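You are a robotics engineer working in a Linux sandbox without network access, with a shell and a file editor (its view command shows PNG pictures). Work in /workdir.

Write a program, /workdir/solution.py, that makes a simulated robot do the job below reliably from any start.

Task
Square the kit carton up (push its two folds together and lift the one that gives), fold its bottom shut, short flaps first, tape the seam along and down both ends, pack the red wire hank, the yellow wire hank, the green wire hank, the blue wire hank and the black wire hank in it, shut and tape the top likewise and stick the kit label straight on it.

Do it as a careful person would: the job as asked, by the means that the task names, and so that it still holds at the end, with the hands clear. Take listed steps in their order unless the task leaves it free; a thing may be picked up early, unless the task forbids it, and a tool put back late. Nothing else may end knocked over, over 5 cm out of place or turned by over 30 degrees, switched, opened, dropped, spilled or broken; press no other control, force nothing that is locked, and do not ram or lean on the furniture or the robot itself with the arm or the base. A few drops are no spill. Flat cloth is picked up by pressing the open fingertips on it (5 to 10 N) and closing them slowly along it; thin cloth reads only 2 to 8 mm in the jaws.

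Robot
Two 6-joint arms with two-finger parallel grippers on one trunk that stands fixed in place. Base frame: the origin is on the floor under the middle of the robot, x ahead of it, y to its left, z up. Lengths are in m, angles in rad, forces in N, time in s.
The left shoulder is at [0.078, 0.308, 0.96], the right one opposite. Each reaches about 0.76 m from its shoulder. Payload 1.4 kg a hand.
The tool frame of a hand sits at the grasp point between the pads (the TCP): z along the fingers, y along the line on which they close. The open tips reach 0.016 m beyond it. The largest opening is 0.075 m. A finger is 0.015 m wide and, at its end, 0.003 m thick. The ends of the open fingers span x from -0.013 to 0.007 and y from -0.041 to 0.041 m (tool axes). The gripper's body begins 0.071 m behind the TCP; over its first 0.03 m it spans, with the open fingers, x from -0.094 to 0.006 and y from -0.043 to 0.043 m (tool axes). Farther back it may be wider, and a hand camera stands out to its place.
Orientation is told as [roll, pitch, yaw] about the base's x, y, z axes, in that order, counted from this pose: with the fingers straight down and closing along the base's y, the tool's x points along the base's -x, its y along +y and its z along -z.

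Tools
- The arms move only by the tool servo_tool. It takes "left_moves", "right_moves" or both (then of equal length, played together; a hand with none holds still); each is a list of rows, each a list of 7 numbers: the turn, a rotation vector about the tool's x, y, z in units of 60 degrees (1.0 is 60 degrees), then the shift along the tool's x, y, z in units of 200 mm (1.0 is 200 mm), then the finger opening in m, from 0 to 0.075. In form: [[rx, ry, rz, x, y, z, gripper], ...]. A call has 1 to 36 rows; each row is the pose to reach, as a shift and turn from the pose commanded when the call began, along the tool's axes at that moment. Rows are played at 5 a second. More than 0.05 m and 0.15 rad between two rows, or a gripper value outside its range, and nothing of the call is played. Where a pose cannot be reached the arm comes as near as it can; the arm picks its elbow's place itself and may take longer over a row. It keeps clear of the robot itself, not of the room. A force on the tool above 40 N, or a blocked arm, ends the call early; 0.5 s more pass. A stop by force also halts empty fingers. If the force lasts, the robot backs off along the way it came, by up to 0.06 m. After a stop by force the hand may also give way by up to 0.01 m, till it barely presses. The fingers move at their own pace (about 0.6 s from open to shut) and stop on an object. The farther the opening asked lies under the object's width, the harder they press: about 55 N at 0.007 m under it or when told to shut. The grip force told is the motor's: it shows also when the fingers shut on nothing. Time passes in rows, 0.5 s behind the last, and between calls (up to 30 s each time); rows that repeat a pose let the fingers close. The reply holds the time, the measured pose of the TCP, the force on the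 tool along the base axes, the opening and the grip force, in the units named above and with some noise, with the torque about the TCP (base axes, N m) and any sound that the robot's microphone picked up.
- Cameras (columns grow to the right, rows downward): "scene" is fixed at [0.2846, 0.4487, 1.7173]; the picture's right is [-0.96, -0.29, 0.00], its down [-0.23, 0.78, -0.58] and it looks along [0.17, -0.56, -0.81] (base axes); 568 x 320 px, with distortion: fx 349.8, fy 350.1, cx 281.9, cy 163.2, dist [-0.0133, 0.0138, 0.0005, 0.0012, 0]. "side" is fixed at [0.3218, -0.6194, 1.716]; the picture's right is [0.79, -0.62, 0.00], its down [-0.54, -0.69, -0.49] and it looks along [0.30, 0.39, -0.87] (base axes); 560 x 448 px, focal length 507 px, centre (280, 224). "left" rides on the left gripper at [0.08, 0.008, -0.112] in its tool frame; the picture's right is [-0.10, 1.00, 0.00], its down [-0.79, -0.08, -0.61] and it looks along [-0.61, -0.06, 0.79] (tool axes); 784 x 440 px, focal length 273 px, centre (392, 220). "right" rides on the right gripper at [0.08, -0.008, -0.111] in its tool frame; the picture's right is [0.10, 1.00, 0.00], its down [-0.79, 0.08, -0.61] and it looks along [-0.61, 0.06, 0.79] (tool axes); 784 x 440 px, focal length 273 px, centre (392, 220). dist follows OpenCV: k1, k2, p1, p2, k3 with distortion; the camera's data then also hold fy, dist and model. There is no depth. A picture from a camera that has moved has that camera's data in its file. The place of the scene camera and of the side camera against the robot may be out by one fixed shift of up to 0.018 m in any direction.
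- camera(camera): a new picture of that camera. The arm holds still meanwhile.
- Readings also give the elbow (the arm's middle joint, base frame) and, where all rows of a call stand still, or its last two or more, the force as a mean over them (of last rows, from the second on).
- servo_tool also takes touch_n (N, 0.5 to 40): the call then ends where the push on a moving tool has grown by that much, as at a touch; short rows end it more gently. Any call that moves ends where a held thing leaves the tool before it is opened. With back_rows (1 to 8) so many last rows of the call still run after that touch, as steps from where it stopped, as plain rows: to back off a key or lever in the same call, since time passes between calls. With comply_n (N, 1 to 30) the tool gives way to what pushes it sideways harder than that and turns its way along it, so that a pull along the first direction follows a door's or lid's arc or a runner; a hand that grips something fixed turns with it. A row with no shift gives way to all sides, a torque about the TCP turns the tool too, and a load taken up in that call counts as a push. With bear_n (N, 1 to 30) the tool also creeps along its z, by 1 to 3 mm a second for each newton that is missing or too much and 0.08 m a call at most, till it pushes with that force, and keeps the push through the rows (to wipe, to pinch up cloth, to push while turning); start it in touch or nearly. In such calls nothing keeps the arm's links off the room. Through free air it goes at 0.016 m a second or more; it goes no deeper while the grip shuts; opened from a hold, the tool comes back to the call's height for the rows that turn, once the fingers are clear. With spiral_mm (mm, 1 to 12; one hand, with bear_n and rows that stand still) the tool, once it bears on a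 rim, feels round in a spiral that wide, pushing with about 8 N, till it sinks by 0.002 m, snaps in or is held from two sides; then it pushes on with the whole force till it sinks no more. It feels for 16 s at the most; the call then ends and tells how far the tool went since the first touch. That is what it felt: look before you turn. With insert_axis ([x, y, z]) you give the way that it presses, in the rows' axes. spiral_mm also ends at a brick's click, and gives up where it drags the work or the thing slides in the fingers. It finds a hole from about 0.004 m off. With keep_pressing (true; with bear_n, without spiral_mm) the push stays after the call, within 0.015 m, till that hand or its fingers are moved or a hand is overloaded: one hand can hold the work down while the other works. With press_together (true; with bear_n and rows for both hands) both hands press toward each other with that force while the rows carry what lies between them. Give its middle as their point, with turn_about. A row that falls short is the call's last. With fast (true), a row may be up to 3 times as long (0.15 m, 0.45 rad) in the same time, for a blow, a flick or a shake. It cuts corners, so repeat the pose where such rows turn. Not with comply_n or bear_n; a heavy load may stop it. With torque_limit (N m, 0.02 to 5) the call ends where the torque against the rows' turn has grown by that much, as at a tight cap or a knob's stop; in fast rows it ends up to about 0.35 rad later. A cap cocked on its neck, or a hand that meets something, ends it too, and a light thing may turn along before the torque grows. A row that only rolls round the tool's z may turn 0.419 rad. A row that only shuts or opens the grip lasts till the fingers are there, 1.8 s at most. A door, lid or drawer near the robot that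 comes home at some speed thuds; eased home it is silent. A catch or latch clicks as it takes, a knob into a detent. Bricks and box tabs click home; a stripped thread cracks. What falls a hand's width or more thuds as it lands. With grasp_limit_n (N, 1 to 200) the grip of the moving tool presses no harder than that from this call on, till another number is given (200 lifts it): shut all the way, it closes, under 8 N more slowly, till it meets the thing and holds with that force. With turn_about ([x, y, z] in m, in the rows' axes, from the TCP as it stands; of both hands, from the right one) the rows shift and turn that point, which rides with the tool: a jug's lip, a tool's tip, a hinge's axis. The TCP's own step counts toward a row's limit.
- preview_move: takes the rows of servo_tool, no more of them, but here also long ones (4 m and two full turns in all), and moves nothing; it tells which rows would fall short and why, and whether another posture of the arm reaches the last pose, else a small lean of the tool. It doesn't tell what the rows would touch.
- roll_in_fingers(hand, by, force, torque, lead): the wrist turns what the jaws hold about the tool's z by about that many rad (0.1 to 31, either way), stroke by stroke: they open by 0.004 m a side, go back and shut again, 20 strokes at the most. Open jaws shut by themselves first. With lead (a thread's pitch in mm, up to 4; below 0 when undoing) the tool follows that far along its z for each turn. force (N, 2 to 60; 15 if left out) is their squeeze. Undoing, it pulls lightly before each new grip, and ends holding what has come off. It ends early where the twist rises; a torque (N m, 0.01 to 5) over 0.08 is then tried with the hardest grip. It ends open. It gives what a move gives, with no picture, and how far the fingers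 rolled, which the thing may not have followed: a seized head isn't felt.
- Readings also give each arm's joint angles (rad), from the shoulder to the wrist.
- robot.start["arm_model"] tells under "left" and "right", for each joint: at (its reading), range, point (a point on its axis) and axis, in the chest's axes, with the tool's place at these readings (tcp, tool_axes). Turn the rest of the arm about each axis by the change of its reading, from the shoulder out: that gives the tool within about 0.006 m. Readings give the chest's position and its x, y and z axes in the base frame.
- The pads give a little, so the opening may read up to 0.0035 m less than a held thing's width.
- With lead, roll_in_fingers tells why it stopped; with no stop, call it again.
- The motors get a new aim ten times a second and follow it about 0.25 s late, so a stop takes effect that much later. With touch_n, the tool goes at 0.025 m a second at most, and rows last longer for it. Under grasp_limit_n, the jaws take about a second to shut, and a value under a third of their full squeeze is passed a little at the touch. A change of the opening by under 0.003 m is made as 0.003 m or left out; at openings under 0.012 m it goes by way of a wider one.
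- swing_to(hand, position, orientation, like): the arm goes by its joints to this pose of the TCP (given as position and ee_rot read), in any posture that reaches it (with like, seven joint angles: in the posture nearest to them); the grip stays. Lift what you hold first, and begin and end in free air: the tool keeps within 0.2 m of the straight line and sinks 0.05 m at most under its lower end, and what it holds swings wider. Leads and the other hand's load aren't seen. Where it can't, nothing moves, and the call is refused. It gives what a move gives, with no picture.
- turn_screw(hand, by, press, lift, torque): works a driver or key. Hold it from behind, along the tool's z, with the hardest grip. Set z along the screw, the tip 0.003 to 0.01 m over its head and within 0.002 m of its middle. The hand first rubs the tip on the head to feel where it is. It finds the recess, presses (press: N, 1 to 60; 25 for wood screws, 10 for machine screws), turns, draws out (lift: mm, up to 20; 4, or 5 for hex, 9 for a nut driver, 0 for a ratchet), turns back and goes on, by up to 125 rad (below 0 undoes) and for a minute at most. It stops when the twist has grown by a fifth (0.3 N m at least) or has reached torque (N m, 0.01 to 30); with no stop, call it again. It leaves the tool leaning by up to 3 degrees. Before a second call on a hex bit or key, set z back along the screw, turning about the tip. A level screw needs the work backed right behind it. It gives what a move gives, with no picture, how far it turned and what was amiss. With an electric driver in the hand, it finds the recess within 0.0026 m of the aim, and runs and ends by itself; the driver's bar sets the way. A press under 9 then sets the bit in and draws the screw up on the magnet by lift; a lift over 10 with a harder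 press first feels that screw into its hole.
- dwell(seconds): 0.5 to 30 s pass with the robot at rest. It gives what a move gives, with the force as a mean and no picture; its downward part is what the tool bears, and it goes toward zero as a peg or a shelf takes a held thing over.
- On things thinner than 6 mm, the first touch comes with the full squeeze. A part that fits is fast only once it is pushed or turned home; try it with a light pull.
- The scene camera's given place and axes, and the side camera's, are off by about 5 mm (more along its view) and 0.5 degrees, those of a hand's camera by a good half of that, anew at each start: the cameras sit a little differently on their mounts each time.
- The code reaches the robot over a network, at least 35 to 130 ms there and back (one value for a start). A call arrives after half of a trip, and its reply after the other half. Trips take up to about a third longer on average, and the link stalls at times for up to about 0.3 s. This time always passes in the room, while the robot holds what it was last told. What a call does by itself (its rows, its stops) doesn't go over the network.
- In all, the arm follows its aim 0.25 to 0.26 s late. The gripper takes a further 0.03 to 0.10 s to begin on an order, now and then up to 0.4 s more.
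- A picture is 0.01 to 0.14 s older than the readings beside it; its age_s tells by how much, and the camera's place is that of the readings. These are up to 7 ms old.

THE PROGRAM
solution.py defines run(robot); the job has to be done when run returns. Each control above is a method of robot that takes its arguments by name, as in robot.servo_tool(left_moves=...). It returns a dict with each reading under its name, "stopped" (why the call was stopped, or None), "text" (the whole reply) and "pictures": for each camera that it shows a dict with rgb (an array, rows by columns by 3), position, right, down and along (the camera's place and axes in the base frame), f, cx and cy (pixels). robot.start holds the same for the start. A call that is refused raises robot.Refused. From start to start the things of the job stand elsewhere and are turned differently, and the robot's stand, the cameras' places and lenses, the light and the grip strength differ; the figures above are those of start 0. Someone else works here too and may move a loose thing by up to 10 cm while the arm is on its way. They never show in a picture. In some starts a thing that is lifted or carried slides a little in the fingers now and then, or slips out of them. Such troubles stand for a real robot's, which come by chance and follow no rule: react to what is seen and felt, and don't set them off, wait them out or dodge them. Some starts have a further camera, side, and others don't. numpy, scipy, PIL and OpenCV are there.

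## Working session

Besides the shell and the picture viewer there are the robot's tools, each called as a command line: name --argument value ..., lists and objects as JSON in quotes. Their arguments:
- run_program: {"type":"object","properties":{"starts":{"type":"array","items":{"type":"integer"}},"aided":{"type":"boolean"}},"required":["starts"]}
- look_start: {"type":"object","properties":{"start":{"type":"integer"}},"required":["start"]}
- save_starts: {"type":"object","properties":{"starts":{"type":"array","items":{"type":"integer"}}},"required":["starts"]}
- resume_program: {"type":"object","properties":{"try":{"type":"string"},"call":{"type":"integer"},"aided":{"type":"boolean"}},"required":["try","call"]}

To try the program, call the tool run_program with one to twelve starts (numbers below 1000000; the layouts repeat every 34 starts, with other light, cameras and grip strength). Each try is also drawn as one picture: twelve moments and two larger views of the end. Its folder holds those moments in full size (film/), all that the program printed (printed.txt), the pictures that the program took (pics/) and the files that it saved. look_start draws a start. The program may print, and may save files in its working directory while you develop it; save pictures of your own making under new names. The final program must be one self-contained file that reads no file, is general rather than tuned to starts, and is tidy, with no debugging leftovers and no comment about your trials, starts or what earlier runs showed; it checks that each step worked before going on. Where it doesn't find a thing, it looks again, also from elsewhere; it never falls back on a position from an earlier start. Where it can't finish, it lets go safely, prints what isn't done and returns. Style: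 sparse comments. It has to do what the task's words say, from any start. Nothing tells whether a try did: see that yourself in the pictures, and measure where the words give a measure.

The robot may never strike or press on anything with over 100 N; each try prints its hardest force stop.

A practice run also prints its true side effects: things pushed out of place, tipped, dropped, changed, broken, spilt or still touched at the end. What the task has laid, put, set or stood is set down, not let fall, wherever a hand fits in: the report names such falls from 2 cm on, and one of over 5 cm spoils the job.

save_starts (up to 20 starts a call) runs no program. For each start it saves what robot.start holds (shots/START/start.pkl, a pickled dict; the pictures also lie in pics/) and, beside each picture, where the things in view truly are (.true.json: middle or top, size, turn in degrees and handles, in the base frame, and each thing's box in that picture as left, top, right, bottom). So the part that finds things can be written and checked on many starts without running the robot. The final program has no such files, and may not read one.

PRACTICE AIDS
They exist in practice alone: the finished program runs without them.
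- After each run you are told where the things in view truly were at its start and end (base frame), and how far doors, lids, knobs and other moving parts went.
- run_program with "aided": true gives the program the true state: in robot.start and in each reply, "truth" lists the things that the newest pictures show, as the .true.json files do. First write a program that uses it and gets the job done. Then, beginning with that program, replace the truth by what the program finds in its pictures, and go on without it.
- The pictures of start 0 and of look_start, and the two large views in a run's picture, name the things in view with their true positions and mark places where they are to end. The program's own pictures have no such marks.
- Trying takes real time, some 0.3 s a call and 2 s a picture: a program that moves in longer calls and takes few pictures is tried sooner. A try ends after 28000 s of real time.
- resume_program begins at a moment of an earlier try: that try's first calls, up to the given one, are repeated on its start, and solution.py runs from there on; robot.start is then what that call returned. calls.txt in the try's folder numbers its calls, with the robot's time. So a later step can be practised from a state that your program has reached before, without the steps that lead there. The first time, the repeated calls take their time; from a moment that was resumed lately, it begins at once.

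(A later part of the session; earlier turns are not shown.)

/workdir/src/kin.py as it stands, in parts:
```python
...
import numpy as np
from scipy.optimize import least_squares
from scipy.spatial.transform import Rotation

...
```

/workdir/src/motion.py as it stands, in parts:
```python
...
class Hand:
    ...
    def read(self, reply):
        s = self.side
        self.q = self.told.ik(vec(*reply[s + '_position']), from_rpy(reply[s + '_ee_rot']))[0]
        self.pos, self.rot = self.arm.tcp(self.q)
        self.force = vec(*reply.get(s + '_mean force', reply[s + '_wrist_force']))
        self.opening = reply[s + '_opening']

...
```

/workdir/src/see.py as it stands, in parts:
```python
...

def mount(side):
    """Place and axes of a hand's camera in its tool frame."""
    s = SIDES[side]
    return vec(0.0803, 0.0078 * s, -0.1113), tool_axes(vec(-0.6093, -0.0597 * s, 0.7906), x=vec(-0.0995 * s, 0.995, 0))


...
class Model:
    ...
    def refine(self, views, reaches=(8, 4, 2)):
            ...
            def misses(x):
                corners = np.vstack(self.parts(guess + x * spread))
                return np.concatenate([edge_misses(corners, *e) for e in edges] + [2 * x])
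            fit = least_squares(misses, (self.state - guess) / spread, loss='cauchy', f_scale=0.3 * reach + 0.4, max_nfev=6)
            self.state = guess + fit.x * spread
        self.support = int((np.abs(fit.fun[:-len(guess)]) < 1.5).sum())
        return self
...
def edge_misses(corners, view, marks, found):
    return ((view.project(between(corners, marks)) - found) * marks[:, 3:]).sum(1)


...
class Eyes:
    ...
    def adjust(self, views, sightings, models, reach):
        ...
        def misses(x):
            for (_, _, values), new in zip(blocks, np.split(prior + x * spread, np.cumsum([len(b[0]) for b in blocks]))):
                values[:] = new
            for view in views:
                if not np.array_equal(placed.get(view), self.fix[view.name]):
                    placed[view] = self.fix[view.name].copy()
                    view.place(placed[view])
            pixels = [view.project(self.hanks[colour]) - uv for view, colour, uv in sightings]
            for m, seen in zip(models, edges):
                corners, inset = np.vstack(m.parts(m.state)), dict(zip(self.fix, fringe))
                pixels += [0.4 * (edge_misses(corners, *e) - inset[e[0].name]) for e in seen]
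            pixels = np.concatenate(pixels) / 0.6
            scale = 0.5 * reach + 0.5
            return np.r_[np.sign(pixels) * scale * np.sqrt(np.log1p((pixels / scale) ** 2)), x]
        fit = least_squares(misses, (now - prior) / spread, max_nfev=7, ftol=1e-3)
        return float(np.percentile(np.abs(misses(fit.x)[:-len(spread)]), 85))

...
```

```bash
cd /workdir; cat dev/job.py
```

```text
from motion import *

LONG, WIDE, HIGH, FLAP, BOARD = 0.2, 0.14, 0.091, 0.07, 0.0035
TIP = vec(-0.003, 0, 0.016)
rad = np.radians
ROLLER, GRIP = vec(0.105, -0.062, 0.028), vec(-0.095, -0.026, 0.026)
GUN_HAND = tool_axes(vec(np.sin(rad(40)), 0, -np.cos(rad(40))), y=Y)


def az(degrees):
    return vec(np.cos(rad(degrees)), np.sin(rad(degrees)), 0)


def leaning(toward, degrees):
    """Finger direction: down, tipped toward a level direction."""
    return toward * np.sin(rad(degrees)) - Z * np.cos(rad(degrees))


def tip(p, R, g=None, push=None, finger=0):
    """Waypoint with the fingertips' middle at p, or the tip of the finger on that side of the tool's y."""
    return p - R @ (TIP + finger * (g or 0) / 2 * Y), R, g, push


def tip_of(hand, finger=0):
    return hand.pos + hand.rot @ (TIP + finger * hand.opening / 2 * Y)


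def hand_points(g):
    """Points on the fingers, the gripper's body and the camera, in tool axes."""
    fingers = [(x, side * (g / 2 + 0.003 + 0.028 * k), 0.016 - 0.08 * k) for k in np.linspace(0, 1, 7) for side in (-1, 1)
               for x in np.linspace(0.006, -0.012 - 0.07 * k, 3)]
    body = [(x, y, z) for x in (-0.094, -0.044, 0.006) for y in (-0.043, 0, 0.043) for z in (-0.071, -0.1, -0.19)]
    camera = [(x, y, z) for x, z in ((0.035, -0.115), (0.065, -0.113), (0.097, -0.099), (0.112, -0.118)) for y in (-0.025, 0.025)]
    return np.array(fingers + body + camera)


def block(centre, top, along=X, half=(0, 0), radius=0.0):
    return np.array(centre[:2]), top, along[:2], np.array(half), radius


def clearance(points, blocks):
    least = 1.0
    for centre, top, along, half, radius in blocks:
        d = np.abs((points[:, :2] - centre) @ np.array([along, (-along[1], along[0])]).T) - half
        side = np.hypot(*np.maximum(d, 0).T) + np.minimum(d.max(1), 0) - radius
        d = np.c_[side, points[:, 2] - top]
        least = min(least, (np.hypot(*np.maximum(d, 0).T) + np.minimum(d.max(1), 0)).min())
    return least


def outward(hand, p):
    return unit((p - vec(0.06, 0.3 * SIDES[hand.side], 0)) * (1, 1, 0))


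class Job:
    def __init__(self, rig, eyes):
        self.rig, self.eyes = rig, eyes
        self.left, self.right = rig.left, rig.right

    def land(self, goals):
        """Lower the fingertips till they bear on what lies at about these points."""
        self.rig.move({h: [tip(p + 0.02 * Z, R, g)] for h, (p, R, g) in goals.items()})
        depth = {h: 0.002 for h in goals}
        while depth:
            self.rig.move({h: [tip(goals[h][0] - d * Z, *goals[h][1:])] for h, d in depth.items()}, step=0.004)
            depth = {h: d + 0.005 for h, d in depth.items() if h.pos[2] - h.p[2] < 0.006 and d < 0.014}

    def squeeze_open(self, g=0.011):
        """Push the folds together and lift the raised one. The rear finger on the table sets the height of the other."""
        rig, L, R = self.rig, self.left, self.right
        c, u = self.eyes.flat()
        v = np.cross(Z, u)
        stop = tool_axes(leaning(u, 23) + 0.2 * v, y=-u) @ turn(Z, -0.1)
        ram = tool_axes(leaning(-u, 25) + 0.2 * v, y=-u) @ turn(Z, 0.1)
        a, b = c - 0.116 * u, c + (0.256 + g / 2) * u + 0.003 * Z
        if L.p[2] > TABLE + 0.1:
            rig.move({L: [tip(a + 0.1 * Z, stop, 0)], R: [tip(b + 0.1 * Z, ram, g)]})
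        self.land({L: (a, stop, 0), R: (b, ram, g)})
        low, r0 = L.pos[2], R.pos
        span = lambda: (tip_of(R, 1) - tip_of(L)) @ u
        l0 = L.pos
        for _ in range(8):
            before = span()
            l0 = l0 + u * ((L.pos - l0) @ u + np.clip(before - 0.335, 0.006, 0.02))
            rig.move({L: [(l0, stop, 0, 4 * u - 3 * Z)], R: [(r0, ram, g, -4 * Z)]}, step=0.008)
            if before - span() < 0.003 and span() < 0.348:
                break
        l0, r0 = vec(*L.pos[:2], low), vec(*R.pos[:2], r0[2])
        fold, corner = tip_of(L), tip_of(R, 1)
        anchor = lambda force: (l0, stop, 0, force * u - 6 * Z)
        arc = lambda angle: WIDE * (np.cos(rad(angle)) * u + np.sin(rad(angle)) * Z - u)
        rig.move({L: [anchor(8)], R: [(r0, ram, g, -8 * u - 4 * Z)]})
        flat = span()
        print('span', flat)
        for force, angle in ((15, 0), (20, 2), (21, 6), (20, 10), (14, 18), (8, 27)):
            rig.move({L: [anchor(force)], R: [(r0 + arc(angle), ram, g, -force * u)]})
            print('span', span())
            if span() < flat - 0.016 and angle < 3:
                break
        opened = angle > 20 and span() < flat - 0.011
        if opened:
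            path = (40, 55, 70, 85, 70, 55, 42)
            rig.move({L: [anchor(2)] * 7, R: [(r0 + arc(t), ram, g, -u * (4 if t == 40 else 1)) for t in path]})
            self.held = u, corner - WIDE * u, anchor(1)
            return True
        rig.move({L: [anchor(5), anchor(0)], R: [(r0 + arc(min(angle, 5)), ram, g, -5 * u), (r0, ram, g)]}, step=0.015)
        rig.move({L: [(l0 - 0.008 * u + 0.01 * Z, stop, 0), (l0 - 0.015 * u + 0.03 * Z, stop, 0)],
                  R: [(r0 + 0.012 * u + 0.004 * Z, ram, g), (r0 + 0.025 * u + 0.03 * Z, ram, g)]}, step=0.01)
        return False

    def open_up(self):
        if not any(self.squeeze_open(g) for g in (0.011, 0.008, 0.014, 0.011, 0.005, 0.016)):
            raise Failed('the carton does not open')

    def break_creases(self):
        """Lay the tube over the other way, so that it springs back to square."""
        rig, L, R = self.rig, self.left, self.right
        u, hinge, anchor = self.held
        v, g = np.cross(Z, u), 0.05
        corner = lambda t: vec(*hinge[:2], TABLE + 2 * BOARD) + WIDE * (np.cos(rad(t)) * u + np.sin(rad(t)) * Z)

        def cap(t, back, up=0.0, lean=30, push=None):
            return tip(corner(t) - back * u + up * Z, tool_axes(leaning(-u, lean) + 0.2 * v, y=-u), g, push, 1)
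        l0, stop = anchor[:2]
        fold = l0 + stop @ TIP
        stop = turn(v, -rad(14)) @ stop
        rig.move({L: [tip(fold, stop, 0, -5 * Z)], R: [(R.p + 0.03 * u, None, None), cap(40, -0.01, 0.04), cap(40, 0.006, 0.035)]})
        rig.settle(R)
        rig.move({R: [cap(28, 0.02)]}, step=0.02)
        rig.move({R: [cap(32, 0.055), cap(42, 0.058), cap(55, 0.056), cap(70, 0.052), cap(85, 0.046, push=-2 * u),
                      cap(97, 0.044, push=-2 * u - 5 * Z), cap(99, 0.044, push=-13 * Z)]}, step=0.02)
        rig.move({L: [tip(fold - 0.02 * u + 0.015 * Z, stop), tip(fold - 0.1 * u + 0.16 * Z, stop), tip(fold - 0.2 * u + 0.2 * Z, stop)]})
        rig.move({R: [cap(110, 0.044, lean=25, push=-9 * Z), cap(120, 0.044, lean=15, push=-6 * Z)]}, step=0.02)
        rig.move({R: [cap(t, 0.044, lean=3, push=-3 * Z) for t in (130, 138)]}, step=0.02)
        rig.call('dwell', seconds=8)
        rig.move({R: [cap(t, 0.044, lean=3, push=-3 * Z) for t in (130, 115, 100, 93)] + [cap(90, 0.044, 0.05, lean=3)]}, step=0.02)

    def stand_up(self, spot=vec(0.43, -0.14, 0)):
        """Take the lying tube by its upper near flap and set it down on its other end."""
        rig, R = self.rig, self.right
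        c, u, wall = self.eyes.lying()
        v = np.cross(Z, u)
        level = tool_axes(v * np.cos(rad(25)) - u * np.sin(rad(25)), x=u)
        pitch = lambda a: turn(u, -rad(a)) @ level
        grip = c + (0.02 + WIDE * np.cos(rad(wall))) * u - 0.1 * v + 0.147 * Z
        back = -pitch(30)[:, 2]
        rig.move({R: [(R.p + 0.04 * Z, None, None), (grip + 0.05 * back + 0.08 * Z, pitch(60), 0.05), (grip + 0.05 * back, pitch(30), 0.05)]})
        rig.settle(R)
        rig.move({R: [(grip, None, None)]})
        rig.move({R: [(None, None, 0)]}, hold=4)
        top = spot + vec(0.07, -0.02, 0.96)
        self.eyes.note('scene')
        hang = turn(Z, -np.arctan2(v[1], v[0])) @ pitch(90)
        rig.move({R: [(grip + 0.06 * Z, pitch(45), 0), (top + 0.05 * Z, hang, 0), (top + 0.01 * Z, hang, 0)]})
        self.eyes.note('scene')
        rig.move({R: [(top, hang, 0)]}, step=0.005)
        rig.move({R: [(None, None, 0.04)]}, hold=3)
        rig.move({R: [(top + 0.06 * Z, hang, 0.04)]})
        self.eyes.note('scene')

    def finger_on_flap(self, hand, c, across, half, angle, force=0.0, out=0.0, up=0.0, r=0.052):
        inward = -SIDES[hand.side] * across
        along = Z * np.cos(rad(angle)) + inward * np.sin(rad(angle))
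        normal = inward * np.cos(rad(angle)) - Z * np.sin(rad(angle))
        ahead = np.cross(across, Z)
        R = tool_axes(leaning(inward, np.interp(angle, (93, 120, 150), (32, 15, 5))) + 0.28 * ahead, x=-ahead)
        return tip(c - (half + out) * inward + r * along - 0.005 * normal + up * Z, R, 0, force * normal)

    def fold_pair(self, c, across, half, most):
        rig, hands = self.rig, (self.left, self.right)
        on = lambda h, *a, **k: self.finger_on_flap(h, c, across, half, *a, **k)
        rig.move({h: [on(h, 0, out=0.03, up=0.07), on(h, 0, out=0.02)] for h in hands})
        rig.settle(*hands)
        rig.move({h: [on(h, 0), on(h, 15, 3)] + [on(h, a, 4) for a in np.linspace(30, most, 8)] for h in hands}, step=0.012)
        return on

    def fold_short(self, most=150, seconds=2):
        rig, hands = self.rig, (self.left, self.right)
        c, across = self.eyes.upright()
        on = self.fold_pair(c, across, LONG / 2, most)
        self.eyes.note('scene')
        rig.call('dwell', seconds=seconds)
        rig.move({h: [on(h, 125), on(h, 100), on(h, 70, up=0.04)] for h in hands}, step=0.012)
        self.eyes.note('scene')

    def turn_box(self, spot=vec(0.45, -0.13, 0)):
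        """Take the box by its far long flap and turn it so that its seam points ahead."""
        rig, L, R = self.rig, self.left, self.right
        c, along = self.eyes.upright()
        ahead = np.cross(along, Z)
        grip = c + (WIDE / 2 + 0.002) * ahead + 0.055 * Z
        hold = tool_axes(leaning(along, 20), x=-along)
        final = turn(Z, -np.arctan2(along[1], along[0])) @ hold
        end = vec(*spot[:2], grip[2]) - (WIDE / 2 + 0.002) * Y
        rig.move({L: [(L.p + 0.03 * Z, None, None), (vec(0.36, 0.15, 1.02), None, None)],
                  R: [(R.p + 0.05 * Z, None, None), (grip + 0.06 * Z, hold, 0.05)]})
        rig.move({R: [(grip, None, None)]})
        rig.move({R: [(None, None, 0)]}, hold=4)
        rig.move({R: [(grip + 0.008 * Z, None, None), (end + 0.008 * Z, final, None), (end, None, None)]})
        rig.move({R: [(None, None, 0.04)]}, hold=3)
        rig.move({R: [(end + 0.05 * Z, None, None)]})

    def fold_long(self):
        rig, hands = self.rig, (self.left, self.right)
        c, across = self.eyes.upright()
        on = self.fold_pair(c + 0.003 * Z, across, WIDE / 2, 92)
        self.eyes.note('scene', 'left')
        self.on = c, across

    def bar(self, along, across, up=0.0, force=0.0, lean=55):
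        """The shut left fingers, laid from the left onto the top of the box."""
        c, w = self.on
        s = np.cross(w, Z)
        return tip(c + along * s + across * w + up * Z, tool_axes(leaning(-w, lean) + 0.3 * s, x=-s), 0, -force * Z)

    def hold_flaps(self):
        rig, L, R = self.rig, self.left, self.right
        c, across = self.on
        self.on = vec(*c[:2], c[2] + 0.005), across
        rig.move({L: [self.bar(-0.005, 0.025, 0.008, 2, 40), self.bar(-0.05, 0.02, 0.008, 2), self.bar(-0.055, -0.015, 0.007, 2),
                      self.bar(-0.055, -0.015, 0, 10)]}, step=0.015)
        rig.move({R: [(R.p + 0.04 * Z - 0.03 * across, None, None), (R.p + 0.08 * Z - 0.12 * across, None, OPEN)]})
        self.eyes.note('scene', 'left')

    def take_gun(self):
        rig, R = self.rig, self.right
        o, G = self.eyes.gun()
        self.rest = o + G @ GRIP, G @ GUN_HAND
        p, rot = self.rest
        rig.move({R: [(p + 0.12 * Z, rot, OPEN), (p + 0.06 * Z, rot, OPEN)]})
        rig.settle(R)
        rig.go(R, p, step=0.015)
        rig.go(R, g=0, hold=3)
        R.weight = 4.5, GUN_HAND.T @ (vec(-0.005, -0.01, 0.026) - GRIP)
        rig.go(R, p + 0.2 * Z)

    def put_gun_back(self):
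        rig, R = self.rig, self.right
        p, rot = self.rest
        rig.travel({R: [(p + 0.24 * Z, rot, None), (p + 0.12 * Z, rot, None)]})
        rig.go(R, p + 0.02 * Z)
        rig.settle(R)
        rig.go(R, p - 0.002 * Z, step=0.005)
        R.weight = None
        rig.go(R, p, hold=2)
        rig.go(R, g=0.06, hold=3)
        rig.go(R, p + 0.12 * Z)

    def tip_over(self, x=0.42):
        """Hang the box between two fingertips, so that it swings onto its far end wall, and set it down."""
        rig, hands = self.rig, (self.left, self.right)
        c, across = self.eyes.upright()
        ahead = np.cross(across, Z)

        def through(*steps, **options):
            def pose(h, middle, gap=0.0, squeeze=0.0):
                inward = -SIDES[h.side] * across
                R = tool_axes(leaning(inward, 44) + 0.35 * ahead, x=-ahead)
                return tip(middle - (WIDE / 2 + 0.004 + gap) * inward, R, 0, squeeze * inward)
            rig.move({h: [pose(h, *step) for step in steps] for h in hands}, **options)
            self.eyes.trace()
        start = vec(*c[:2], TABLE + 0.094) - 0.055 * ahead
        end = vec(x, c[1], TABLE + 0.17)
        through((start + 0.11 * Z, 0.05), (start, 0.02))
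        rig.settle(*hands)
        through((start,), (start, 0, 8), step=0.006, hold=2)
        through((start + 0.05 * Z + 0.015 * ahead, 0, 8), step=0.012)
        through((start + 0.09 * Z + 0.025 * ahead, 0, 8), (start + 0.128 * Z + 0.025 * ahead, 0, 8), (end + 0.052 * Z, 0, 8), step=0.012, hold=3)
        through((end, 0, 8), step=0.008)
        through((end, 0, 1), (end, 0.025), (end + 0.09 * Z, 0.06), step=0.015)

    def set_upright(self, spot=vec(0.44, -0.15, 0)):
        """Take the box that lies on its end wall by the upper flap and stand it on its bottom."""
        rig, L, R = self.rig, self.left, self.right
        c, v = self.eyes.on_end()
        u = np.cross(v, Z)
        level = tool_axes(v * np.cos(rad(10)) - u * np.sin(rad(10)), x=u)
        pitch = lambda a: turn(u, -rad(a)) @ level
        grip = vec(*c[:2], TABLE + 0.205) + 0.01 * u - 0.097 * v
        back = -pitch(25)[:, 2]
        rig.travel({L: [(vec(0.33, 0.25, 1.02), DOWN, OPEN)], R: [(grip + 0.05 * back + 0.06 * u + 0.04 * Z, pitch(40), 0.05)]})
        rig.move({R: [(grip + 0.05 * back, pitch(25), 0.05)]})
        rig.settle(R)
        rig.move({R: [(grip, None, None)]})
        rig.move({R: [(None, None, 0)]}, hold=4)
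        self.eyes.note('scene')
        top = spot + vec(0, -0.102, TABLE + 0.147)
        hang = turn(Z, -np.arctan2(v[1], v[0]) - np.pi / 2) @ pitch(90)
        rig.move({R: [(grip + 0.05 * Z + 0.03 * v, pitch(45), 0), (grip + 0.04 * Z + 0.08 * v, pitch(80), 0)]})
        self.eyes.note('scene')
        rig.move({R: [(top + 0.08 * Z, hang, 0)]})
        self.eyes.note('scene')
        rig.move({R: [(top, hang, 0)]}, step=0.01)
        rig.move({R: [(None, None, 0.04)]}, hold=3)
        rig.move({R: [(top + 0.06 * Z, hang, 0.04)]})
        self.eyes.note('scene')

    def hank_grip(self, hand, p, blocks):
        """The hand's pose across a hank at p that keeps clearest of the blocks."""
        options = []
        for yaw in np.radians(np.arange(-105, 106, 15)):
            R = tool_axes(-Z, x=-turn(Z, yaw) @ outward(hand, p))
            at = vec(*p[:2], TABLE + 0.018)
            R = eased(hand.side, at, R, most=0.78, spare=0.08)
            at[2] = TABLE + 0.004 - min(((hand_points(0.075) @ R.T)[:, 2]).min(), -0.008)
            if ik(hand.side, at, R)[1] > 0 and abs(R[2, 1]) < 0.13 and at[2] < TABLE + 0.024:
                at = vec(*p[:2], at[2]) - (at[2] - TABLE - 0.011) * R[:, 2] * (1, 1, 0) * 0.5 + 0.003 * R[:, 0] * (1, 1, 0)
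                room = clearance(at + hand_points(0.075) @ R.T, blocks)
                options.append((min(room, 0.025) - 0.004 * abs(yaw), at, R))
        return max(options, key=lambda o: o[0]) if options else None

    def hover(self, hand, at, R, g=None):
        """Come from above to 6 cm short of that pose."""
        self.rig.travel({hand: [(vec(*hand.p[:2], max(hand.p[2], 0.96)), None, None), (vec(*(at - 0.15 * R[:, 2])[:2], 0.96), R, g)]})
        self.rig.move({hand: [(at - 0.06 * R[:, 2], R, g)]})
        self.rig.settle(hand)

    def withdraw(self, hand):
        at, R = hand.p, hand.R
        self.rig.move({hand: [(at + 0.02 * Z - 0.02 * R[:, 2], R, None), (vec(*(at - 0.15 * R[:, 2])[:2], 0.96), R, None)]})

    def take_hank(self, hand, p, blocks):
        rig = self.rig
        room, at, R = self.hank_grip(hand, p, blocks)
        print('grip room', room)
        self.hover(hand, at, R, OPEN)
        rig.go(hand, at, step=0.015)
        rig.go(hand, g=0, hold=3)
        self.withdraw(hand)
        return hand.opening > 0.03

    def lay_hank(self, hand, p, blocks):
        room, at, R = self.hank_grip(hand, p, blocks)
        self.hover(hand, at, R)
        self.rig.go(hand, at + 0.003 * Z, step=0.012)
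        self.rig.go(hand, g=hand.opening + 0.015, hold=2)
        self.withdraw(hand)

    def shift_hank(self, near, to):
        hanks = self.eyes.hanks()
        c, along = self.eyes.upright()
        p = min(hanks, key=lambda h: norm(h - near))
        blocks = [block(h, TABLE + 0.026, radius=0.026) for h in hanks if h is not p] + self.eyes.fixtures()
        blocks += [block(c, TABLE + 0.165, along, (0.104, 0.074))]
        self.take_hank(self.left, p, blocks)
        self.lay_hank(self.left, to, blocks)

    def put_in(self, hand, c, along, a, side, height):
        rig = self.rig
        across = side * np.cross(Z, along)
        slot = vec(*c[:2], TABLE + height) + a * along
        R = tool_axes(-Z + 0.04 * across + (0.1 + 3 * a) * along, x=across)
        up = lambda h: h * Z - h * 0.6 * R[:, 2] * (1, 1, 0)
        way = [tip(slot + 0.01 * across + up(0.2 - height), R), tip(slot + 0.015 * across + up(0.135 - height), R),
               tip(slot + 0.033 * across + up(0.085 - height), R), tip(slot + 0.035 * across, R)]
        rig.travel({hand: way[:1]})
        rig.settle(hand)
        rig.move({hand: way[1:]}, step=0.015)
        self.eyes.note('scene')
        rig.go(hand, g=hand.opening + 0.009, hold=2)
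        rig.move({hand: way[2::-1]}, step=0.025)

    def pack(self):
        L = self.left
        self.rig.travel({self.right: [(vec(0.3, -0.38, 1.02), DOWN, OPEN)]})
        for a, side, height in ((0.029, -1, 0.036), (-0.029, -1, 0.034), (0.029, 1, 0.036), (-0.029, 1, 0.034), (0, -1, 0.04))[:4]:
            c, along = self.eyes.upright()
            hanks = [h for h in self.eyes.hanks() if norm((h - c)[:2]) > 0.1]
            p = min(hanks, key=lambda h: norm(h - vec(0.06, 0.3, 0.75)))
            blocks = [block(h, TABLE + 0.026, radius=0.026) for h in hanks if h is not p] + self.eyes.fixtures()
            self.take_hank(L, p, blocks + [block(c, TABLE + 0.165, along, (0.104, 0.074))])
            self.put_in(L, c, -along, a, side, height)

    def carry_box(self, spot, yaw, hinge):
        """Take the box by the flap at its right or far right end and set it down at that spot and turn."""
        rig, R = self.rig, self.right
        c, along = self.eyes.upright()
        grip = vec(*c[:2], hinge + 0.055) - (LONG / 2 + 0.002) * along
        hold = tool_axes(-Z, y=along)
        turning = turn(Z, rad(yaw) - np.arctan2(along[1], along[0]))
        end = vec(*spot[:2], grip[2]) - (LONG / 2 + 0.002) * az(yaw)
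        rig.travel({R: [(grip + 0.06 * Z, hold, 0.05)]})
        rig.move({R: [(grip, None, None)]})
        rig.move({R: [(None, None, 0)]}, hold=4)
        rig.move({R: [(grip + 0.008 * Z, None, None), (end + 0.008 * Z, turning @ hold, None), (end, None, None)]})
        rig.move({R: [(None, None, 0.04)]}, hold=3)
        rig.move({R: [(end + 0.06 * Z, None, None)]})
```

```bash
cd /workdir; cat dev/harness.py dev/devrun.py dev/dry.py dev/geo.py dev/mk.sh dev/lg.sh dev/vis.py dev/t15.py dev/gunx.py; cat /tmp/x.py
```

```text
"""Development only: logging, checkpoints."""
import pickle,time,os,glob,json
from motion import *
np.set_printoptions(precision=3,suppress=True,linewidth=200)
STD={'stopped','text','time_s','chest position','chest axes','truth','pictures','taken'}
def short(n): return ''.join(w[0] for w in n.replace('kit carton ','').replace('back','Kack').split()).upper()
def truth_line(tr):
    out=[];ang=[]
    for t in tr or []:
        if t['name']=='kit carton': out.append(f"C{t['centre']} yaw{t.get('yaw')} tilt{t.get('tilt')}")
        elif 'now' in t: ang.append(f"{short(t['name'])}={t['now']:.0f}") if abs(t['now'])>=0.5 and short(t['name']) not in('KW',) else 0
    return ' '.join(out+sorted(ang))
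class Log:
    def __init__(s,robot,n=0):
        s.r=robot;s.start=robot.start;s.Refused=robot.Refused;s.n=n;s.truth=robot.start.get('truth');s.last='';s.rig=None;s.quiet=False
        s.f=open('replies.pkl','wb')
    def __getattr__(s,name):
        def f(**k):
            t=time.time(); s.n+=1
            try: r=getattr(s.r,name)(**k)
            except s.Refused as e:
                print(f'#{s.n} {name} REFUSED',e); raise
            pickle.dump((s.n,name,k,{a:b for a,b in r.items() if a!='pictures'},s.rig and {h:dict(vars(getattr(s.rig,h))) for h in SIDES}),s.f); s.f.flush()
            if r.get('truth'): s.truth=r['truth']
            if name=='camera':
                p=r['pictures'][k['camera']]
                import cv2
                cv2.imwrite(f"c{s.n:03d}_{k['camera']}.jpg",p['rgb'][:,:,::-1],[1,97])
                pickle.dump({a:b for a,b in p.items() if a!='rgb'},open(f"c{s.n:03d}_{k['camera']}.pkl",'wb'))
                print(f"#{s.n} cam {k['camera']} ({time.time()-t:.1f}s)"); return r
            o=f"#{s.n} t{r.get('time_s')} "+('' if name=='servo_tool' else name)
            for h in SIDES:
                if h+'_moves' in k or k.get('hand')==h or name=='dwell':
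                    if h+'_position' not in r: continue
                    o+=f" {h[0].upper()}{np.array(r[h+'_position'])}{np.array(r[h+'_ee_rot']).round(2)} F{np.array(r.get(h+'_mean force',r[h+'_wrist_force'])).round()} o{r[h+'_opening']}"
                    H=s.rig and getattr(s.rig,h)
                    if H and h+'_moves' in k:
                        P,R=H.p,H.R
                        o+=f" e{((np.array(r[h+'_position'])-P)*1000).round().astype(int)}{np.degrees(log_rot(from_rpy(r[h+'_ee_rot'])@R.T)).round().astype(int)}"
            ex={a:b for a,b in r.items() if a not in STD and not a.startswith(('left_','right_')) and 'joints allow' not in a and a!='stops so far'}
            if r.get('stopped'): o+=f" STOP {r['stopped']}"
            if ex: o+=f" {ex}"
            tl=truth_line(r.get('truth'))
            if tl!=s.last: o+='\n      '+tl; s.last=tl
            import re
            print(re.sub(r'(?<=\S) +(?=[\d\]-])',' ',o).replace('[ ','['),flush=True); return r
        return f
def T(log,name):
    return [t for t in log.truth if t['name']==name]
def save(log,rig,**extra):
    d={h:vars(getattr(rig,h)) for h in SIDES}
    pickle.dump((log.n,d,extra),open(f'ck{log.n}.pkl','wb')); print('CHECKPOINT',log.n)
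def begin(robot,ck=None):
    import sys; sys.stdout=open('log.txt','w',buffering=1)
    log=Log(robot); rig=Rig(log); log.rig=rig; extra={}
    if ck:
        log.n,d,extra=pickle.load(open(glob.glob(f'/workdir/runs/{ck[0]}*/ck{ck[1]}.pkl')[0],'rb'))
        for h in SIDES:
            H=getattr(rig,h); vars(H).update({'exact':False,**d[h]})
    return log,rig,extra
def look_pose(side,target,along,dist,right=None):
    """tool pose whose camera looks along `along` at target (target seen in upper part of the picture)."""
    z=unit(along); R=tool_axes(z,y=np.cross(z,-X) if right is None else right)
    return np.array(target)-R@vec(0.08,0,-0.112)-dist*z,R
def view(side,target,az,el,dist,tilt=0.3,rolls=np.linspace(-3.1,3.1,32)):
    """camera at azimuth az, elevation el (deg) from the target"""
    az,el=np.radians([az,el]); d=-vec(np.cos(el)*np.cos(az),np.cos(el)*np.sin(az),np.sin(el))
    best=None
    for r in rolls:
        R=tool_axes(d,y=np.cross(d,Z+0.01*X))@turn(Z,r)@turn(Y,tilt)
        p=np.array(target)-d*dist-R@vec(0.08,0,-0.112)
        low=min((p+R@vec(*c))[2] for c in [(0,.04,.016),(0,-.04,.016),(-.094,.045,-.07),(-.094,-.045,-.07),(.1,0,-.11)])
        m=ik(side,p,R)[1]-0.05*abs(R[:,1]@Y-1)
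        if best is None or min(m,0.3)+min(0,low-0.82)*5>best[0]: best=(min(m,0.3)+min(0,low-0.82)*5,p,R,low)
    return best

def carton_truth(log):
    t=T(log,'kit carton')[0]; a=np.radians(t['yaw']); u=vec(np.cos(a),np.sin(a),0)
    return vec(*t['centre'][:2],TABLE),u,np.cross(Z,u)
def wall(log):
    for t in log.truth or []:
        if t['name'] in('kit carton left wall','kit carton right wall'): return t['now']
        if t['name']=='kit carton back wall': return 180-t['now']
    return -1
TIP=vec(-0.003,0,0.016)
def tip(p,R,g=None): return (np.array(p)-R@TIP,R,g)
def rad(a): return np.radians(a)
def looks(rig,*names):
    for n in names: rig.picture(n)
def margins(side,poses):
    out=[]
    for p in poses:
        q,m=ik(side,p[0],p[1]); out.append((round(m,2),round(chain(side,q)[0][2][0],2)))
    return ' '.join(f'{a}/{b}' for a,b in out)
def st(log,rig=None):
    t=T(log,'kit carton inside'); print('   inside',t and t[0])
def az(a): return vec(np.cos(rad(a)),np.sin(rad(a)),0)
def ori(kx,ky,yaw): return tool_axes(vec(kx,ky,-1),x=-az(yaw))
def inside(log,z=0.8975):
    t=T(log,'kit carton inside')[0]; s=az(t['yaw']); s=s if s[0]+s[1]>0 else -s
    return vec(*t['top'][:2],z),s,np.cross(Z,s)
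def arc(H,inn,a,r=0.052): return H+r*(Z*np.cos(rad(a))+inn*np.sin(rad(a)))+0.006*(-inn*np.cos(rad(a))+Z*np.sin(rad(a)))
def mix(a,keys,vals): return [np.interp(a,keys,v) for v in zip(*vals)]
def walls(log):
    """centre of the rim and, for each flap, the middle of its hinge and its inward normal"""
    t=T(log,'kit carton')[0]; c,s,w=inside(log); th=rad(wall(log)); u=az(t['yaw']); f=vec(*t['centre'][:2],c[2])
    n=unit((c-f)*vec(1,1,0)); n=np.cross(Z,u)*np.sign(np.cross(Z,u)@n); side=u*np.cos(th)+n*np.sin(th)
    m=f+0.07*side; k=np.cross(Z,side); k=k*np.sign(k@s)
    return m,s,w,{'near':(m-0.1*s,k),'far':(m+0.1*s,-k),'left':(m+0.07*side*np.sign(side@w),-w),'right':(m-0.07*side*np.sign(side@w),w)}

def folder(c,inn,half,a,lean,f=0,out=0,up=0,r=0.054,g=0.055):
    n=inn*np.cos(rad(a))-Z*np.sin(rad(a))
    R=tool_axes(inn*np.sin(rad(lean))-Z*np.cos(rad(lean)),x=-inn)
    p=c-half*inn+r*(Z*np.cos(rad(a))+inn*np.sin(rad(a)))-0.006*n-out*inn+up*Z
    return (*tip(p,R,g),f*n)
from harness import *
from gunx import pose,press,gun_axes
from job import *
class Truth:
    def __init__(s,log,rig): s.log,s.rig=log,rig
    def note(s,*cams): looks(s.rig,*(cams or ('left','right')))
    def trace(s):
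        t=T(s.log,'kit carton'); i=T(s.log,'kit carton inside'); c=np.array(t[0]['centre']) if t else None
        if t: print('      G-c',[round(norm(((tip_of(h)-c)*vec(1,0,1))),3) for h in(s.rig.left,s.rig.right)],i and {k:v for k,v in i[0].items() if k in('top','centre','tilt','yaw')})
    def on_end(s):
        looks(s.rig,'scene'); a=[vec(*T(s.log,'kit carton '+n)[0]['centre']) for n in('right wall','right top flap')] if T(s.log,'kit carton right top flap') else [vec(.47,-.12,0),vec(.4,-.12,0)]
        if norm((a[0]-a[1])[:2])<0.03: a=[vec(.47,-.12,0),vec(.4,-.12,0)]
        print('   on end',a); return a[0],unit((a[0]-a[1])*vec(1,1,0))
    def hanks(s):
        looks(s.rig,'scene'); H=[vec(*t['centre']) for t in T(s.log,'wire hank')]; print('   hanks',*H); return H
    def fixtures(s):
        return [block(vec(.636,.13),0.815,az(-6),(.06,.06))]
    def flat(s):
        looks(s.rig,'scene'); c,u,v=carton_truth(s.log); return c,u
    def lying(s):
        c,u=s.flat(); return c,u,wall(s.log)
    def upright(s):
        looks(s.rig,'scene'); t=T(s.log,'kit carton')[0]; u=az(t['yaw']); high=t['centre'][2]>0.82
        th=rad(wall(s.log) if wall(s.log)>0 else 90); n=np.cross(Z,u)*(1 if high else -1)
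        c=vec(*t['centre'][:2],0.9 if high else 0.8315)+0.0715*(u*np.cos(th)+n*np.sin(th)); a=u if abs(u[1])>0.6 else n
        print('   box',c,a); return c,a*np.sign(a[1])
    def gun(s):
        G=turn(Z,rad(7)); return vec(0.459,-0.526,TABLE)+G@vec(0.0345,0.008,0),G
    def box(s):
        looks(s.rig,'scene'); c,a,w,F=walls(s.log); return c,a,wall(s.log)
def play(robot,steps,ck=None,eyes=Truth):
    log,rig,extra=begin(robot,ck); job=Job(rig,eyes(log,rig)); vars(job).update(extra)
    for st in steps:
        print('==',st); name,*args=st if isinstance(st,tuple) else (st,)
        (name(job,*args) if callable(name) else getattr(job,name)(*args))
        save(log,rig,**{k:v for k,v in vars(job).items() if k not in('rig','eyes','left','right')})
    return job
"""dry.py RUN CALL : plays solution.py on an ideal robot from that moment; tells reach and clearance."""
import sys,os,glob,pickle,runpy,builtins
sys.path.insert(0,'/workdir/dev')
from geo import *
import motion,harness
def replies(run):
    f=open(glob.glob(f'/workdir/runs/{run}*')[0]+'/replies.pkl','rb')
    while True:
        try: yield pickle.load(f)
        except EOFError: return
state={}; rs=[]
if sys.argv[1]=='s':
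    import json
    state=pickle.load(open(f'/workdir/shots/{sys.argv[2]}/start.pkl','rb')); state['truth']=[t for f in glob.glob(f'/workdir/shots/{sys.argv[2]}/pics/*.true.json') for t in json.load(open(f))['things']]
else: rs=[r for r in replies(sys.argv[1]) if r[0]<=int(sys.argv[2])]
for r in rs: state.update({k:v for k,v in r[3].items() if v is not None and 'mean' not in k and 'reach' not in k})
out=sys.stdout; rig0=[None]; poses=[]
class Fake:
    class Refused(Exception): pass
    start=dict(state,stopped=None,text='')
    def __getattr__(s,name):
        def f(**k):
            r=dict(s.start)
            if name=='camera': r['pictures']={k['camera']:{'rgb':np.zeros((8,8,3),'u1')}}; return r
            for h in(rig0[0].left,rig0[0].right) if rig0[0] else ():
                r[h.side+'_position']=h.p.tolist(); r[h.side+'_ee_rot']=to_rpy(h.R).tolist()
            return r
        return f
old=motion.Rig.move
def move(self,paths,**k):
    rig0[0]=self; cur={h:(h.p,h.R,h.g) for h in(self.left,self.right)}; worst=9; wm={}
    for i in range(max(map(len,paths.values()))):
        nxt={h:tuple(o if n is None else n for o,n in zip(cur[h],paths[h][i][:3])) if h in paths and i<len(paths[h]) else cur[h] for h in cur}
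        for t in(.33,.66,1):
            b={h:motion.blend((*cur[h],0),(*nxt[h],0),t)[:3] for h in cur}
            worst=min(worst,gap(*[hand_pts(h.side,*b[h]) for h in cur]))
            for h in paths: wm[h.side[0]]=min(wm.get(h.side[0],9),round(ik(h.side,b[h][0],eased(h.side,*b[h][:2]))[1],2))
        cur=nxt
    poses.append({h.side:cur[h] for h in cur})
    import traceback; ln=[f.lineno for f in traceback.extract_stack() if 'solution' in f.filename or 'job' in f.filename][-1]
    if worst<0.035 or min(wm.values())<0.02: print(len(poses)-1,'line',ln,'gap',round(worst,3),{a:float(b) for a,b in wm.items()},file=out)
    return old(self,paths,**k)
motion.Rig.move=move
os.makedirs('/tmp/dry',exist_ok=True); os.chdir('/tmp/dry')
try: runpy.run_path('/workdir/solution.py')['run'](Fake()); print('dry run ok',file=out)
finally: pickle.dump(poses,open('/tmp/dry/poses.pkl','wb'))
"""Development only: rough shapes for clearance checks and drawings."""
from harness import *
from scipy.spatial import cKDTree
import cv2
def boxpts(lo,hi,d=0.008):
    g=[np.linspace(a,b,max(2,int((b-a)/d)+2)) for a,b in zip(lo,hi)]
    P=np.stack(np.meshgrid(*g,indexing='ij'),-1).reshape(-1,3)
    return P[((np.abs(P-lo)<1e-9)|(np.abs(P-hi)<1e-9)).any(1)]
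def cyl(a,b,r,d=0.01):
    a,b=np.array(a,float),np.array(b,float); R=tool_axes(b-a,y=vec(.3,.5,.81))
    ang=np.linspace(0,6.283,max(6,int(6.283*r/d)),endpoint=False)
    ring=(R[:,:2]@np.array([np.cos(ang),np.sin(ang)])).T
    return np.vstack([a+(b-a)*t+r*ring for t in np.linspace(0,1,int(norm(b-a)/d)+2)]+[e+r*k*ring for e in(a,b) for k in(.1,.55)])
def fingers(g):
    out=[]
    for z in np.linspace(0.016,-0.071,12):
        k=(0.016-z)/0.087; th=min(0.031,0.003+0.033*k); xl=-0.011-0.07*k
        for s in(-1,1):
            for x in np.linspace(xl,0.006,int((0.006-xl)/0.008)+2):
                out+=[(x,s*g/2,z),(x,s*(g/2+th),z)]
    return np.array(out)
BODY=np.vstack([boxpts(vec(-.094,-.045,-.10),vec(.006,.045,-.071)),cyl((-.044,0,-.1),(-.044,0,-.195),.031),
   boxpts(vec(-.022,-.024,-.026),vec(.022,.024,0))@turn(Y,-0.658).T+vec(.08,0,-.112),cyl((-.02,0,-.125),(.07,0,-.123),.009)])
def hand_pts(side,p,R,g=0,arm=True,finger=True):
    P=[p+BODY@R.T]+([p+fingers(g or 0)@R.T] if finger else [])
    if arm:
        q,m=ik(side,p,R); pts,_=chain(side,q); ax=(R@turn(Z,-q[5]))[:,0]
        P+=[cyl(pts[3]-0.035*ax,pts[3]+0.05*ax,.031,.015),cyl(pts[3],pts[2],.032,.015),cyl(pts[2],pts[1],.032,.02),cyl(pts[1],pts[0],.035,.02)]
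    return np.vstack(P)
def gap(A,B): return float(cKDTree(A).query(B)[0].min())
def quad(a,u,v,d=0.008):
    return np.array([a+u*i+v*j for i in np.linspace(0,1,int(norm(u)/d)+2) for j in np.linspace(0,1,int(norm(v)/d)+2)])
def carton_pts(c,s,short=(0,0),long=(0,0),depth=0.16,up=Z,walls=True):
    w=np.cross(up,s); P=[]
    for e,a,b in zip((-1,1),short,long):
        if walls: P+=[quad(c+e*.1*s-.07*w,.14*w,-depth*up),quad(c+e*.07*w-.1*s,.2*s,-depth*up)]
        if a is not None: P.append(quad(c+e*.1*s-.068*w,.136*w,.07*(up*np.cos(rad(a))-e*s*np.sin(rad(a)))))
        if b is not None: P.append(quad(c+e*.07*w-.098*s,.196*s,.07*(up*np.cos(rad(b))-e*w*np.sin(rad(b)))))
    return np.vstack(P)
def draw(rows,c,s=X,size=380,span=0.62,name='/workdir/out/g.png'):
    """rows: list of lists of point sets; three views each"""
    w=np.cross(Z,s); cols=[(60,120,190),(220,80,0),(0,0,220),(0,150,0),(120,120,120),(200,0,200)]; out=[]
    for sets in rows:
        ims=[]
        for a,b in((-Y,X),(s,Z),(-w,Z)):
            im=np.full((size,size,3),255,'u1')
            for P,col in zip(sets,cols):
                uv=np.c_[(P-c)@a,-(P-c)@b]/span*size+size/2
                for x,y in uv.astype(int): cv2.circle(im,(x,y),1,col,-1)
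            if b is Z: yy=int((c[2]-TABLE)/span*size+size/2); cv2.line(im,(0,yy),(size,yy),(0,0,0))
            cv2.rectangle(im,(0,0),(size-1,size-1),(0,0,0)); ims.append(im)
        out.append(np.vstack(ims))
    cv2.imwrite(name,np.hstack(out))
def az(a): return vec(np.cos(rad(a)),np.sin(rad(a)),0)
#!/bin/bash
# mk.sh RUN CALL "steps" (RUN = s: from the start of that start number); extra code on stdin if 4th arg is -
cd /workdir
{ echo "import sys; sys.path.insert(0,'/workdir/dev')"; echo "from devrun import *"
  [ "$4" = - ] && cat
  echo "def run(robot):"
  if [ "$1" = s ]; then echo "    play(robot,[$3])"; else echo "    play(robot,[$3],ck=('$1',$2))"; fi; } > solution.py
python dev/dry.py $1 $2 2>&1 | tail -${N:-12}
#!/bin/bash
cd /workdir; d=$(ls -d runs/${2:-}* | tail -1); echo $d; cat $d/log.txt | sed 's/ o0.0 / /g; s/{.stops so far.*//; s/STOP stopped in row/STOP/; s/\([^0-9]\)0\.\([0-9]\)/\1.\2/g; s/\. / /g; s/\.\]/]/g; s/the force on the tool passed its limit/force/; s/the arm was blocked.*/blocked/' | cut -c1-${1:-190} | head -${H:-70}
import sys; sys.path.insert(0,'/workdir/src')
from see import *
import pickle,glob,os,json
np.set_printoptions(precision=3,suppress=True,linewidth=200)
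def load(f): return dict(pickle.load(open(f[:-3]+'pkl','rb')),rgb=cv2.imread(f)[:,:,::-1])
def replies(run):
    f=open(glob.glob(f'/workdir/runs/{run}*')[0]+'/replies.pkl','rb')
    while True:
        try: yield pickle.load(f)
        except EOFError: return
def overlay(V,rgb,models,size=390,pad=1.35,wire=True):
    P=np.vstack([p for m in models for p in m.parts(m.state)]); uv=V.project(P); lo,hi=np.clip(uv.min(0),0,V.size),np.clip(uv.max(0),0,V.size); c=(lo+hi)/2; k=size/max((hi-lo).max()*pad,40)
    M=np.array([[k,0,size/2-k*c[0]],[0,k,size/2-k*c[1]]]); im=cv2.warpAffine(cv2.convertScaleAbs(rgb[:,:,::-1],alpha=190/V.tint[2]),M,(size,size),flags=cv2.INTER_CUBIC)
    px=lambda q:np.clip((q-c)*k*16+size*8,-1e6,1e6).round().astype('i4')
    for m in models:
        if wire:
            for p in m.parts(m.state): cv2.polylines(im,[cv2.convexHull(px(V.project(p)))],True,(255,80,0),1,16,4)
        for e in m.outline(V,3)[1]: cv2.circle(im,tuple(map(int,px(e))),20,(0,255,0),-1,16,4)
    cv2.putText(im,getattr(V,'tag',V.name),(3,14),0,.5,(0,255,255),1); return im
def grid(ims,cols=4,name='a'):
    ims=list(ims)
    while len(ims)%cols: ims.append(ims[0]*0)
    cv2.imwrite(f'/workdir/out/{name}.png',np.vstack([np.hstack(ims[i:i+cols]) for i in range(0,len(ims),cols)]))
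from vis import *
from lay import things
import time,types
def fake(s):
    st=pickle.load(open(f'/workdir/shots/{s}/start.pkl','rb')); return Rig(types.SimpleNamespace(start=st)),st
def report(E,th):
    o=''
    HK=[vec(*t['centre']) for t in th if 'hank' in t['name']]
    o+='hk '+' '.join(f"{c[:3]}{min(((p-h)[:2]*1000 for h in HK),key=norm).round().astype(int)}" for c,p in E.hanks.items())
    for t in th:
        a=rad(t.get('yaw',0)); u=az(a)
        if t['name']=='kit carton': m,p=E.carton,vec(*t['centre'])+.0715*u
        elif 'gun' in t['name']: m,p=E.gun,vec(*t['centre'])+.0345*u+.008*cross(Z,u)
        elif t['name']=='kit label': m,p,a=E.label,vec(*t['centre']),a+np.pi/2
        else: continue
        o+=f" {type(m).__name__}{(((m.state[:3]-p)@turn(Z,a))[:2]*1000).round().astype(int)}{np.degrees(wrap(m.state[2]-a)):.1f}"
    return o
if __name__=='__main__':
  for s in map(int,sys.argv[1].split(',')):
    rig,st=fake(s); E=Eyes(rig); rs={r[0]:r for r in replies(f'066_start{s}')}
    th=things(s); th+=[t for r in rs.values() for t in r[3].get('truth') or [] if 'gun' in t['name']][:1]
    shots=[(n,p,0) for n,p in st['pictures'].items()]; fs=sorted(glob.glob(f'/workdir/runs/066_start{s}/c*t.jpg'))
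    for f in fs[::int(sys.argv[2])]:
        n=f.split('_')[-1][:-4]; shots.append((n,load(f),BACKLASH*np.sign(rs[int(os.path.basename(f)[1:4])][4][n]['slack'])))
    t=time.time(); e=E.survey(shots)
    print(s,f'{time.time()-t:.0f}s err {e:.2f}',report(E,th),np.round(E.slots,2),'\n   ',*[np.degrees(E.fix[h][6:]).round(1) for h in SIDES])
    ims=[]
    for m in(E.gun,E.label):
        best=sorted(range(len(shots)),key=lambda i:-len(m.outline(E.views[i],3)[0]))[:4]; ims+=[overlay(E.views[i],shots[i][1]['rgb'],[m]) for i in best]
    grid(ims)
from harness import *
ROLLER=vec(.105,-.062,.028); GRIP=vec(-.095,-.026,.026)
f=np.radians(40); Rt=tool_axes(vec(np.sin(f),0,-np.cos(f)),y=Y)
def gun_axes(d,att):
    a=np.radians(att); e1=-np.cos(a)*Z-np.sin(a)*d; e2=np.sin(a)*Z-np.cos(a)*d
    return np.column_stack([e1,e2,np.cross(e1,e2)])
def gun(log):
    t=[t for t in log.truth if 'tape' in t['name']]; print('   ',t); return t
def pose(roller,att=37,d=-X):
    G=gun_axes(d,att); return (roller+G@(GRIP-ROLLER),G@Rt,None)
def press(F,att=37,d=-X):
    return np.r_[F,np.cross(gun_axes(d,att)@(ROLLER-GRIP),F)]
c=vec(0.437,-0.133,0.904); s,w=X,Y
at=lambda a,up,att=30,f=0,g=0:(*pose(c+a*s+(0.012+up)*Z,att),press(-f*Z+g*s,att))
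def roller(job):
    R=job.right; G=R.rot@GUN_HAND.T; p=R.pos+G@(ROLLER-GRIP)
    print('      roller',((p-c)*1000).round(),'att',round(np.degrees(np.arctan2(G[0,0],-G[2,0]))),'roll',round(np.degrees(np.arcsin(G[2,2]))),'yaw',round(np.degrees(np.arcsin(G[0,2]))))
def mv(job,*ps,**k):
    job.rig.move({job.right:list(ps)},**k); roller(job)
```

```bash
cd /workdir; python - <<'E'
import re
s=open('src/see.py').read()
s=s.replace('''def mount(side):''','''def fit(misses, x, scale, rounds=2):
    """Least squares that gives little weight to misses over scale; x counts in spreads from the guess."""
    for _ in range(rounds):
        r, step = misses(x), 0 * x
        J = np.column_stack([misses(x + 0.001 * e) - r for e in np.eye(len(x))]) * 1000
        for _ in range(6):
            weighed = J.T / (1 + ((r + J @ step) / scale) ** 2)
            step = -np.linalg.solve(weighed @ J + np.eye(len(x)), weighed @ r + x)
        x = x + step
    return x, np.abs(misses(x))


def mount(side):''')
s=s.replace('''                return np.concatenate([edge_misses(corners, *e) for e in edges] + [2 * x])
            fit = least_squares(misses, (self.state - guess) / spread, loss='cauchy', f_scale=0.3 * reach + 0.4, max_nfev=6)
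            self.state = guess + fit.x * spread
        self.support = int((np.abs(fit.fun[:-len(guess)]) < 1.5).sum())''','''                return np.concatenate([edge_misses(corners, *e) for e in edges]) / 2
            x, errors = fit(misses, (self.state - guess) / spread, 0.15 * reach + 0.2)
            self.state = guess + x * spread
        self.support = int((errors < 0.75).sum())''')
s=s.replace('''            pixels = np.concatenate(pixels) / 0.6
            scale = 0.5 * reach + 0.5
            return np.r_[np.sign(pixels) * scale * np.sqrt(np.log1p((pixels / scale) ** 2)), x]
        fit = least_squares(misses, (now - prior) / spread, max_nfev=7, ftol=1e-3)
        return float(np.percentile(np.abs(misses(fit.x)[:-len(spread)]), 85))''','''            return np.concatenate(pixels) / 0.6
        return float(np.percentile(fit(misses, (now - prior) / spread, 0.5 * reach + 0.5)[1], 85))''')
open('src/see.py','w').write(s)
s=open('src/kin.py').read()
s=s.replace('from scipy.optimize import least_squares\n','')
open('src/kin.py','w').write(s)
E
cd dev; python t15.py 0,6,31,29,33 3
```

```text
0 5s err 0.99 hk red[ 2 15] yel[-9 15] gre[1 6] blu[3 6] bla[ 0 20] Carton[-5 23]2.7 Label[14 17]2.7 [0.01 0.38] 
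    [3.  0.6 0.1 0.6 2.3 2.5] [ 2.4 -0.4  0.3 -5.   1.  -0.6]
6 5s err 1.02 hk red[-8 21] yel[-13  19] gre[-10  18] blu[ 3 29] bla[ 0 13] Carton[-25  12]3.4 Label[11 27]2.5 Gun[32 36]-1.9 [0.02 0.69] 
    [ 3.5  0.3  0.6  3.   0.5 -0.7] [ 2.   0.  -0.3 -3.2 -3.4 -1.1]
31 5s err 1.07 hk red[-7 -6] yel[-12   1] gre[-5  2] blu[-8  2] bla[-11  -9] Carton[ 8 -4]-0.2 Label[-6 -5]-0.1 Gun[-8 -2]3.0 [0.02 0.65] 
    [ 0.7  0.3  0.2  1.2  2.4 -3.9] [-0.8  1.1 -0.9  3.  -0.6 -0.2]
29 6s err 0.85 hk red[-11   9] yel[-12  13] gre[-18   3] blu[-11   8] bla[-9 17] Carton[-13  -6]2.0 Label[-11  21]1.6 Gun[ 9 17]2.8 [0.01 0.51] 
    [ 1.8  0.5 -0.1  4.7 -0.6  0.5] [ 1.3  0.1  0.1  0.2 -1.5 -1.5]
33 5s err 1.01 hk red[-8 -8] yel[ 1 -3] gre[-2  0] blu[-7 -3] bla[-3 -7] Carton[  6 -11]-1.0 Label[  1 -10]-0.7 Gun[-9 -7]-4.2 [0.02 0.56] 
    [-0.4  0.4  0.2 -0.1  1.3 -3. ] [-0.6  0.5  0.3  1.7  0.3 -4.6]
```

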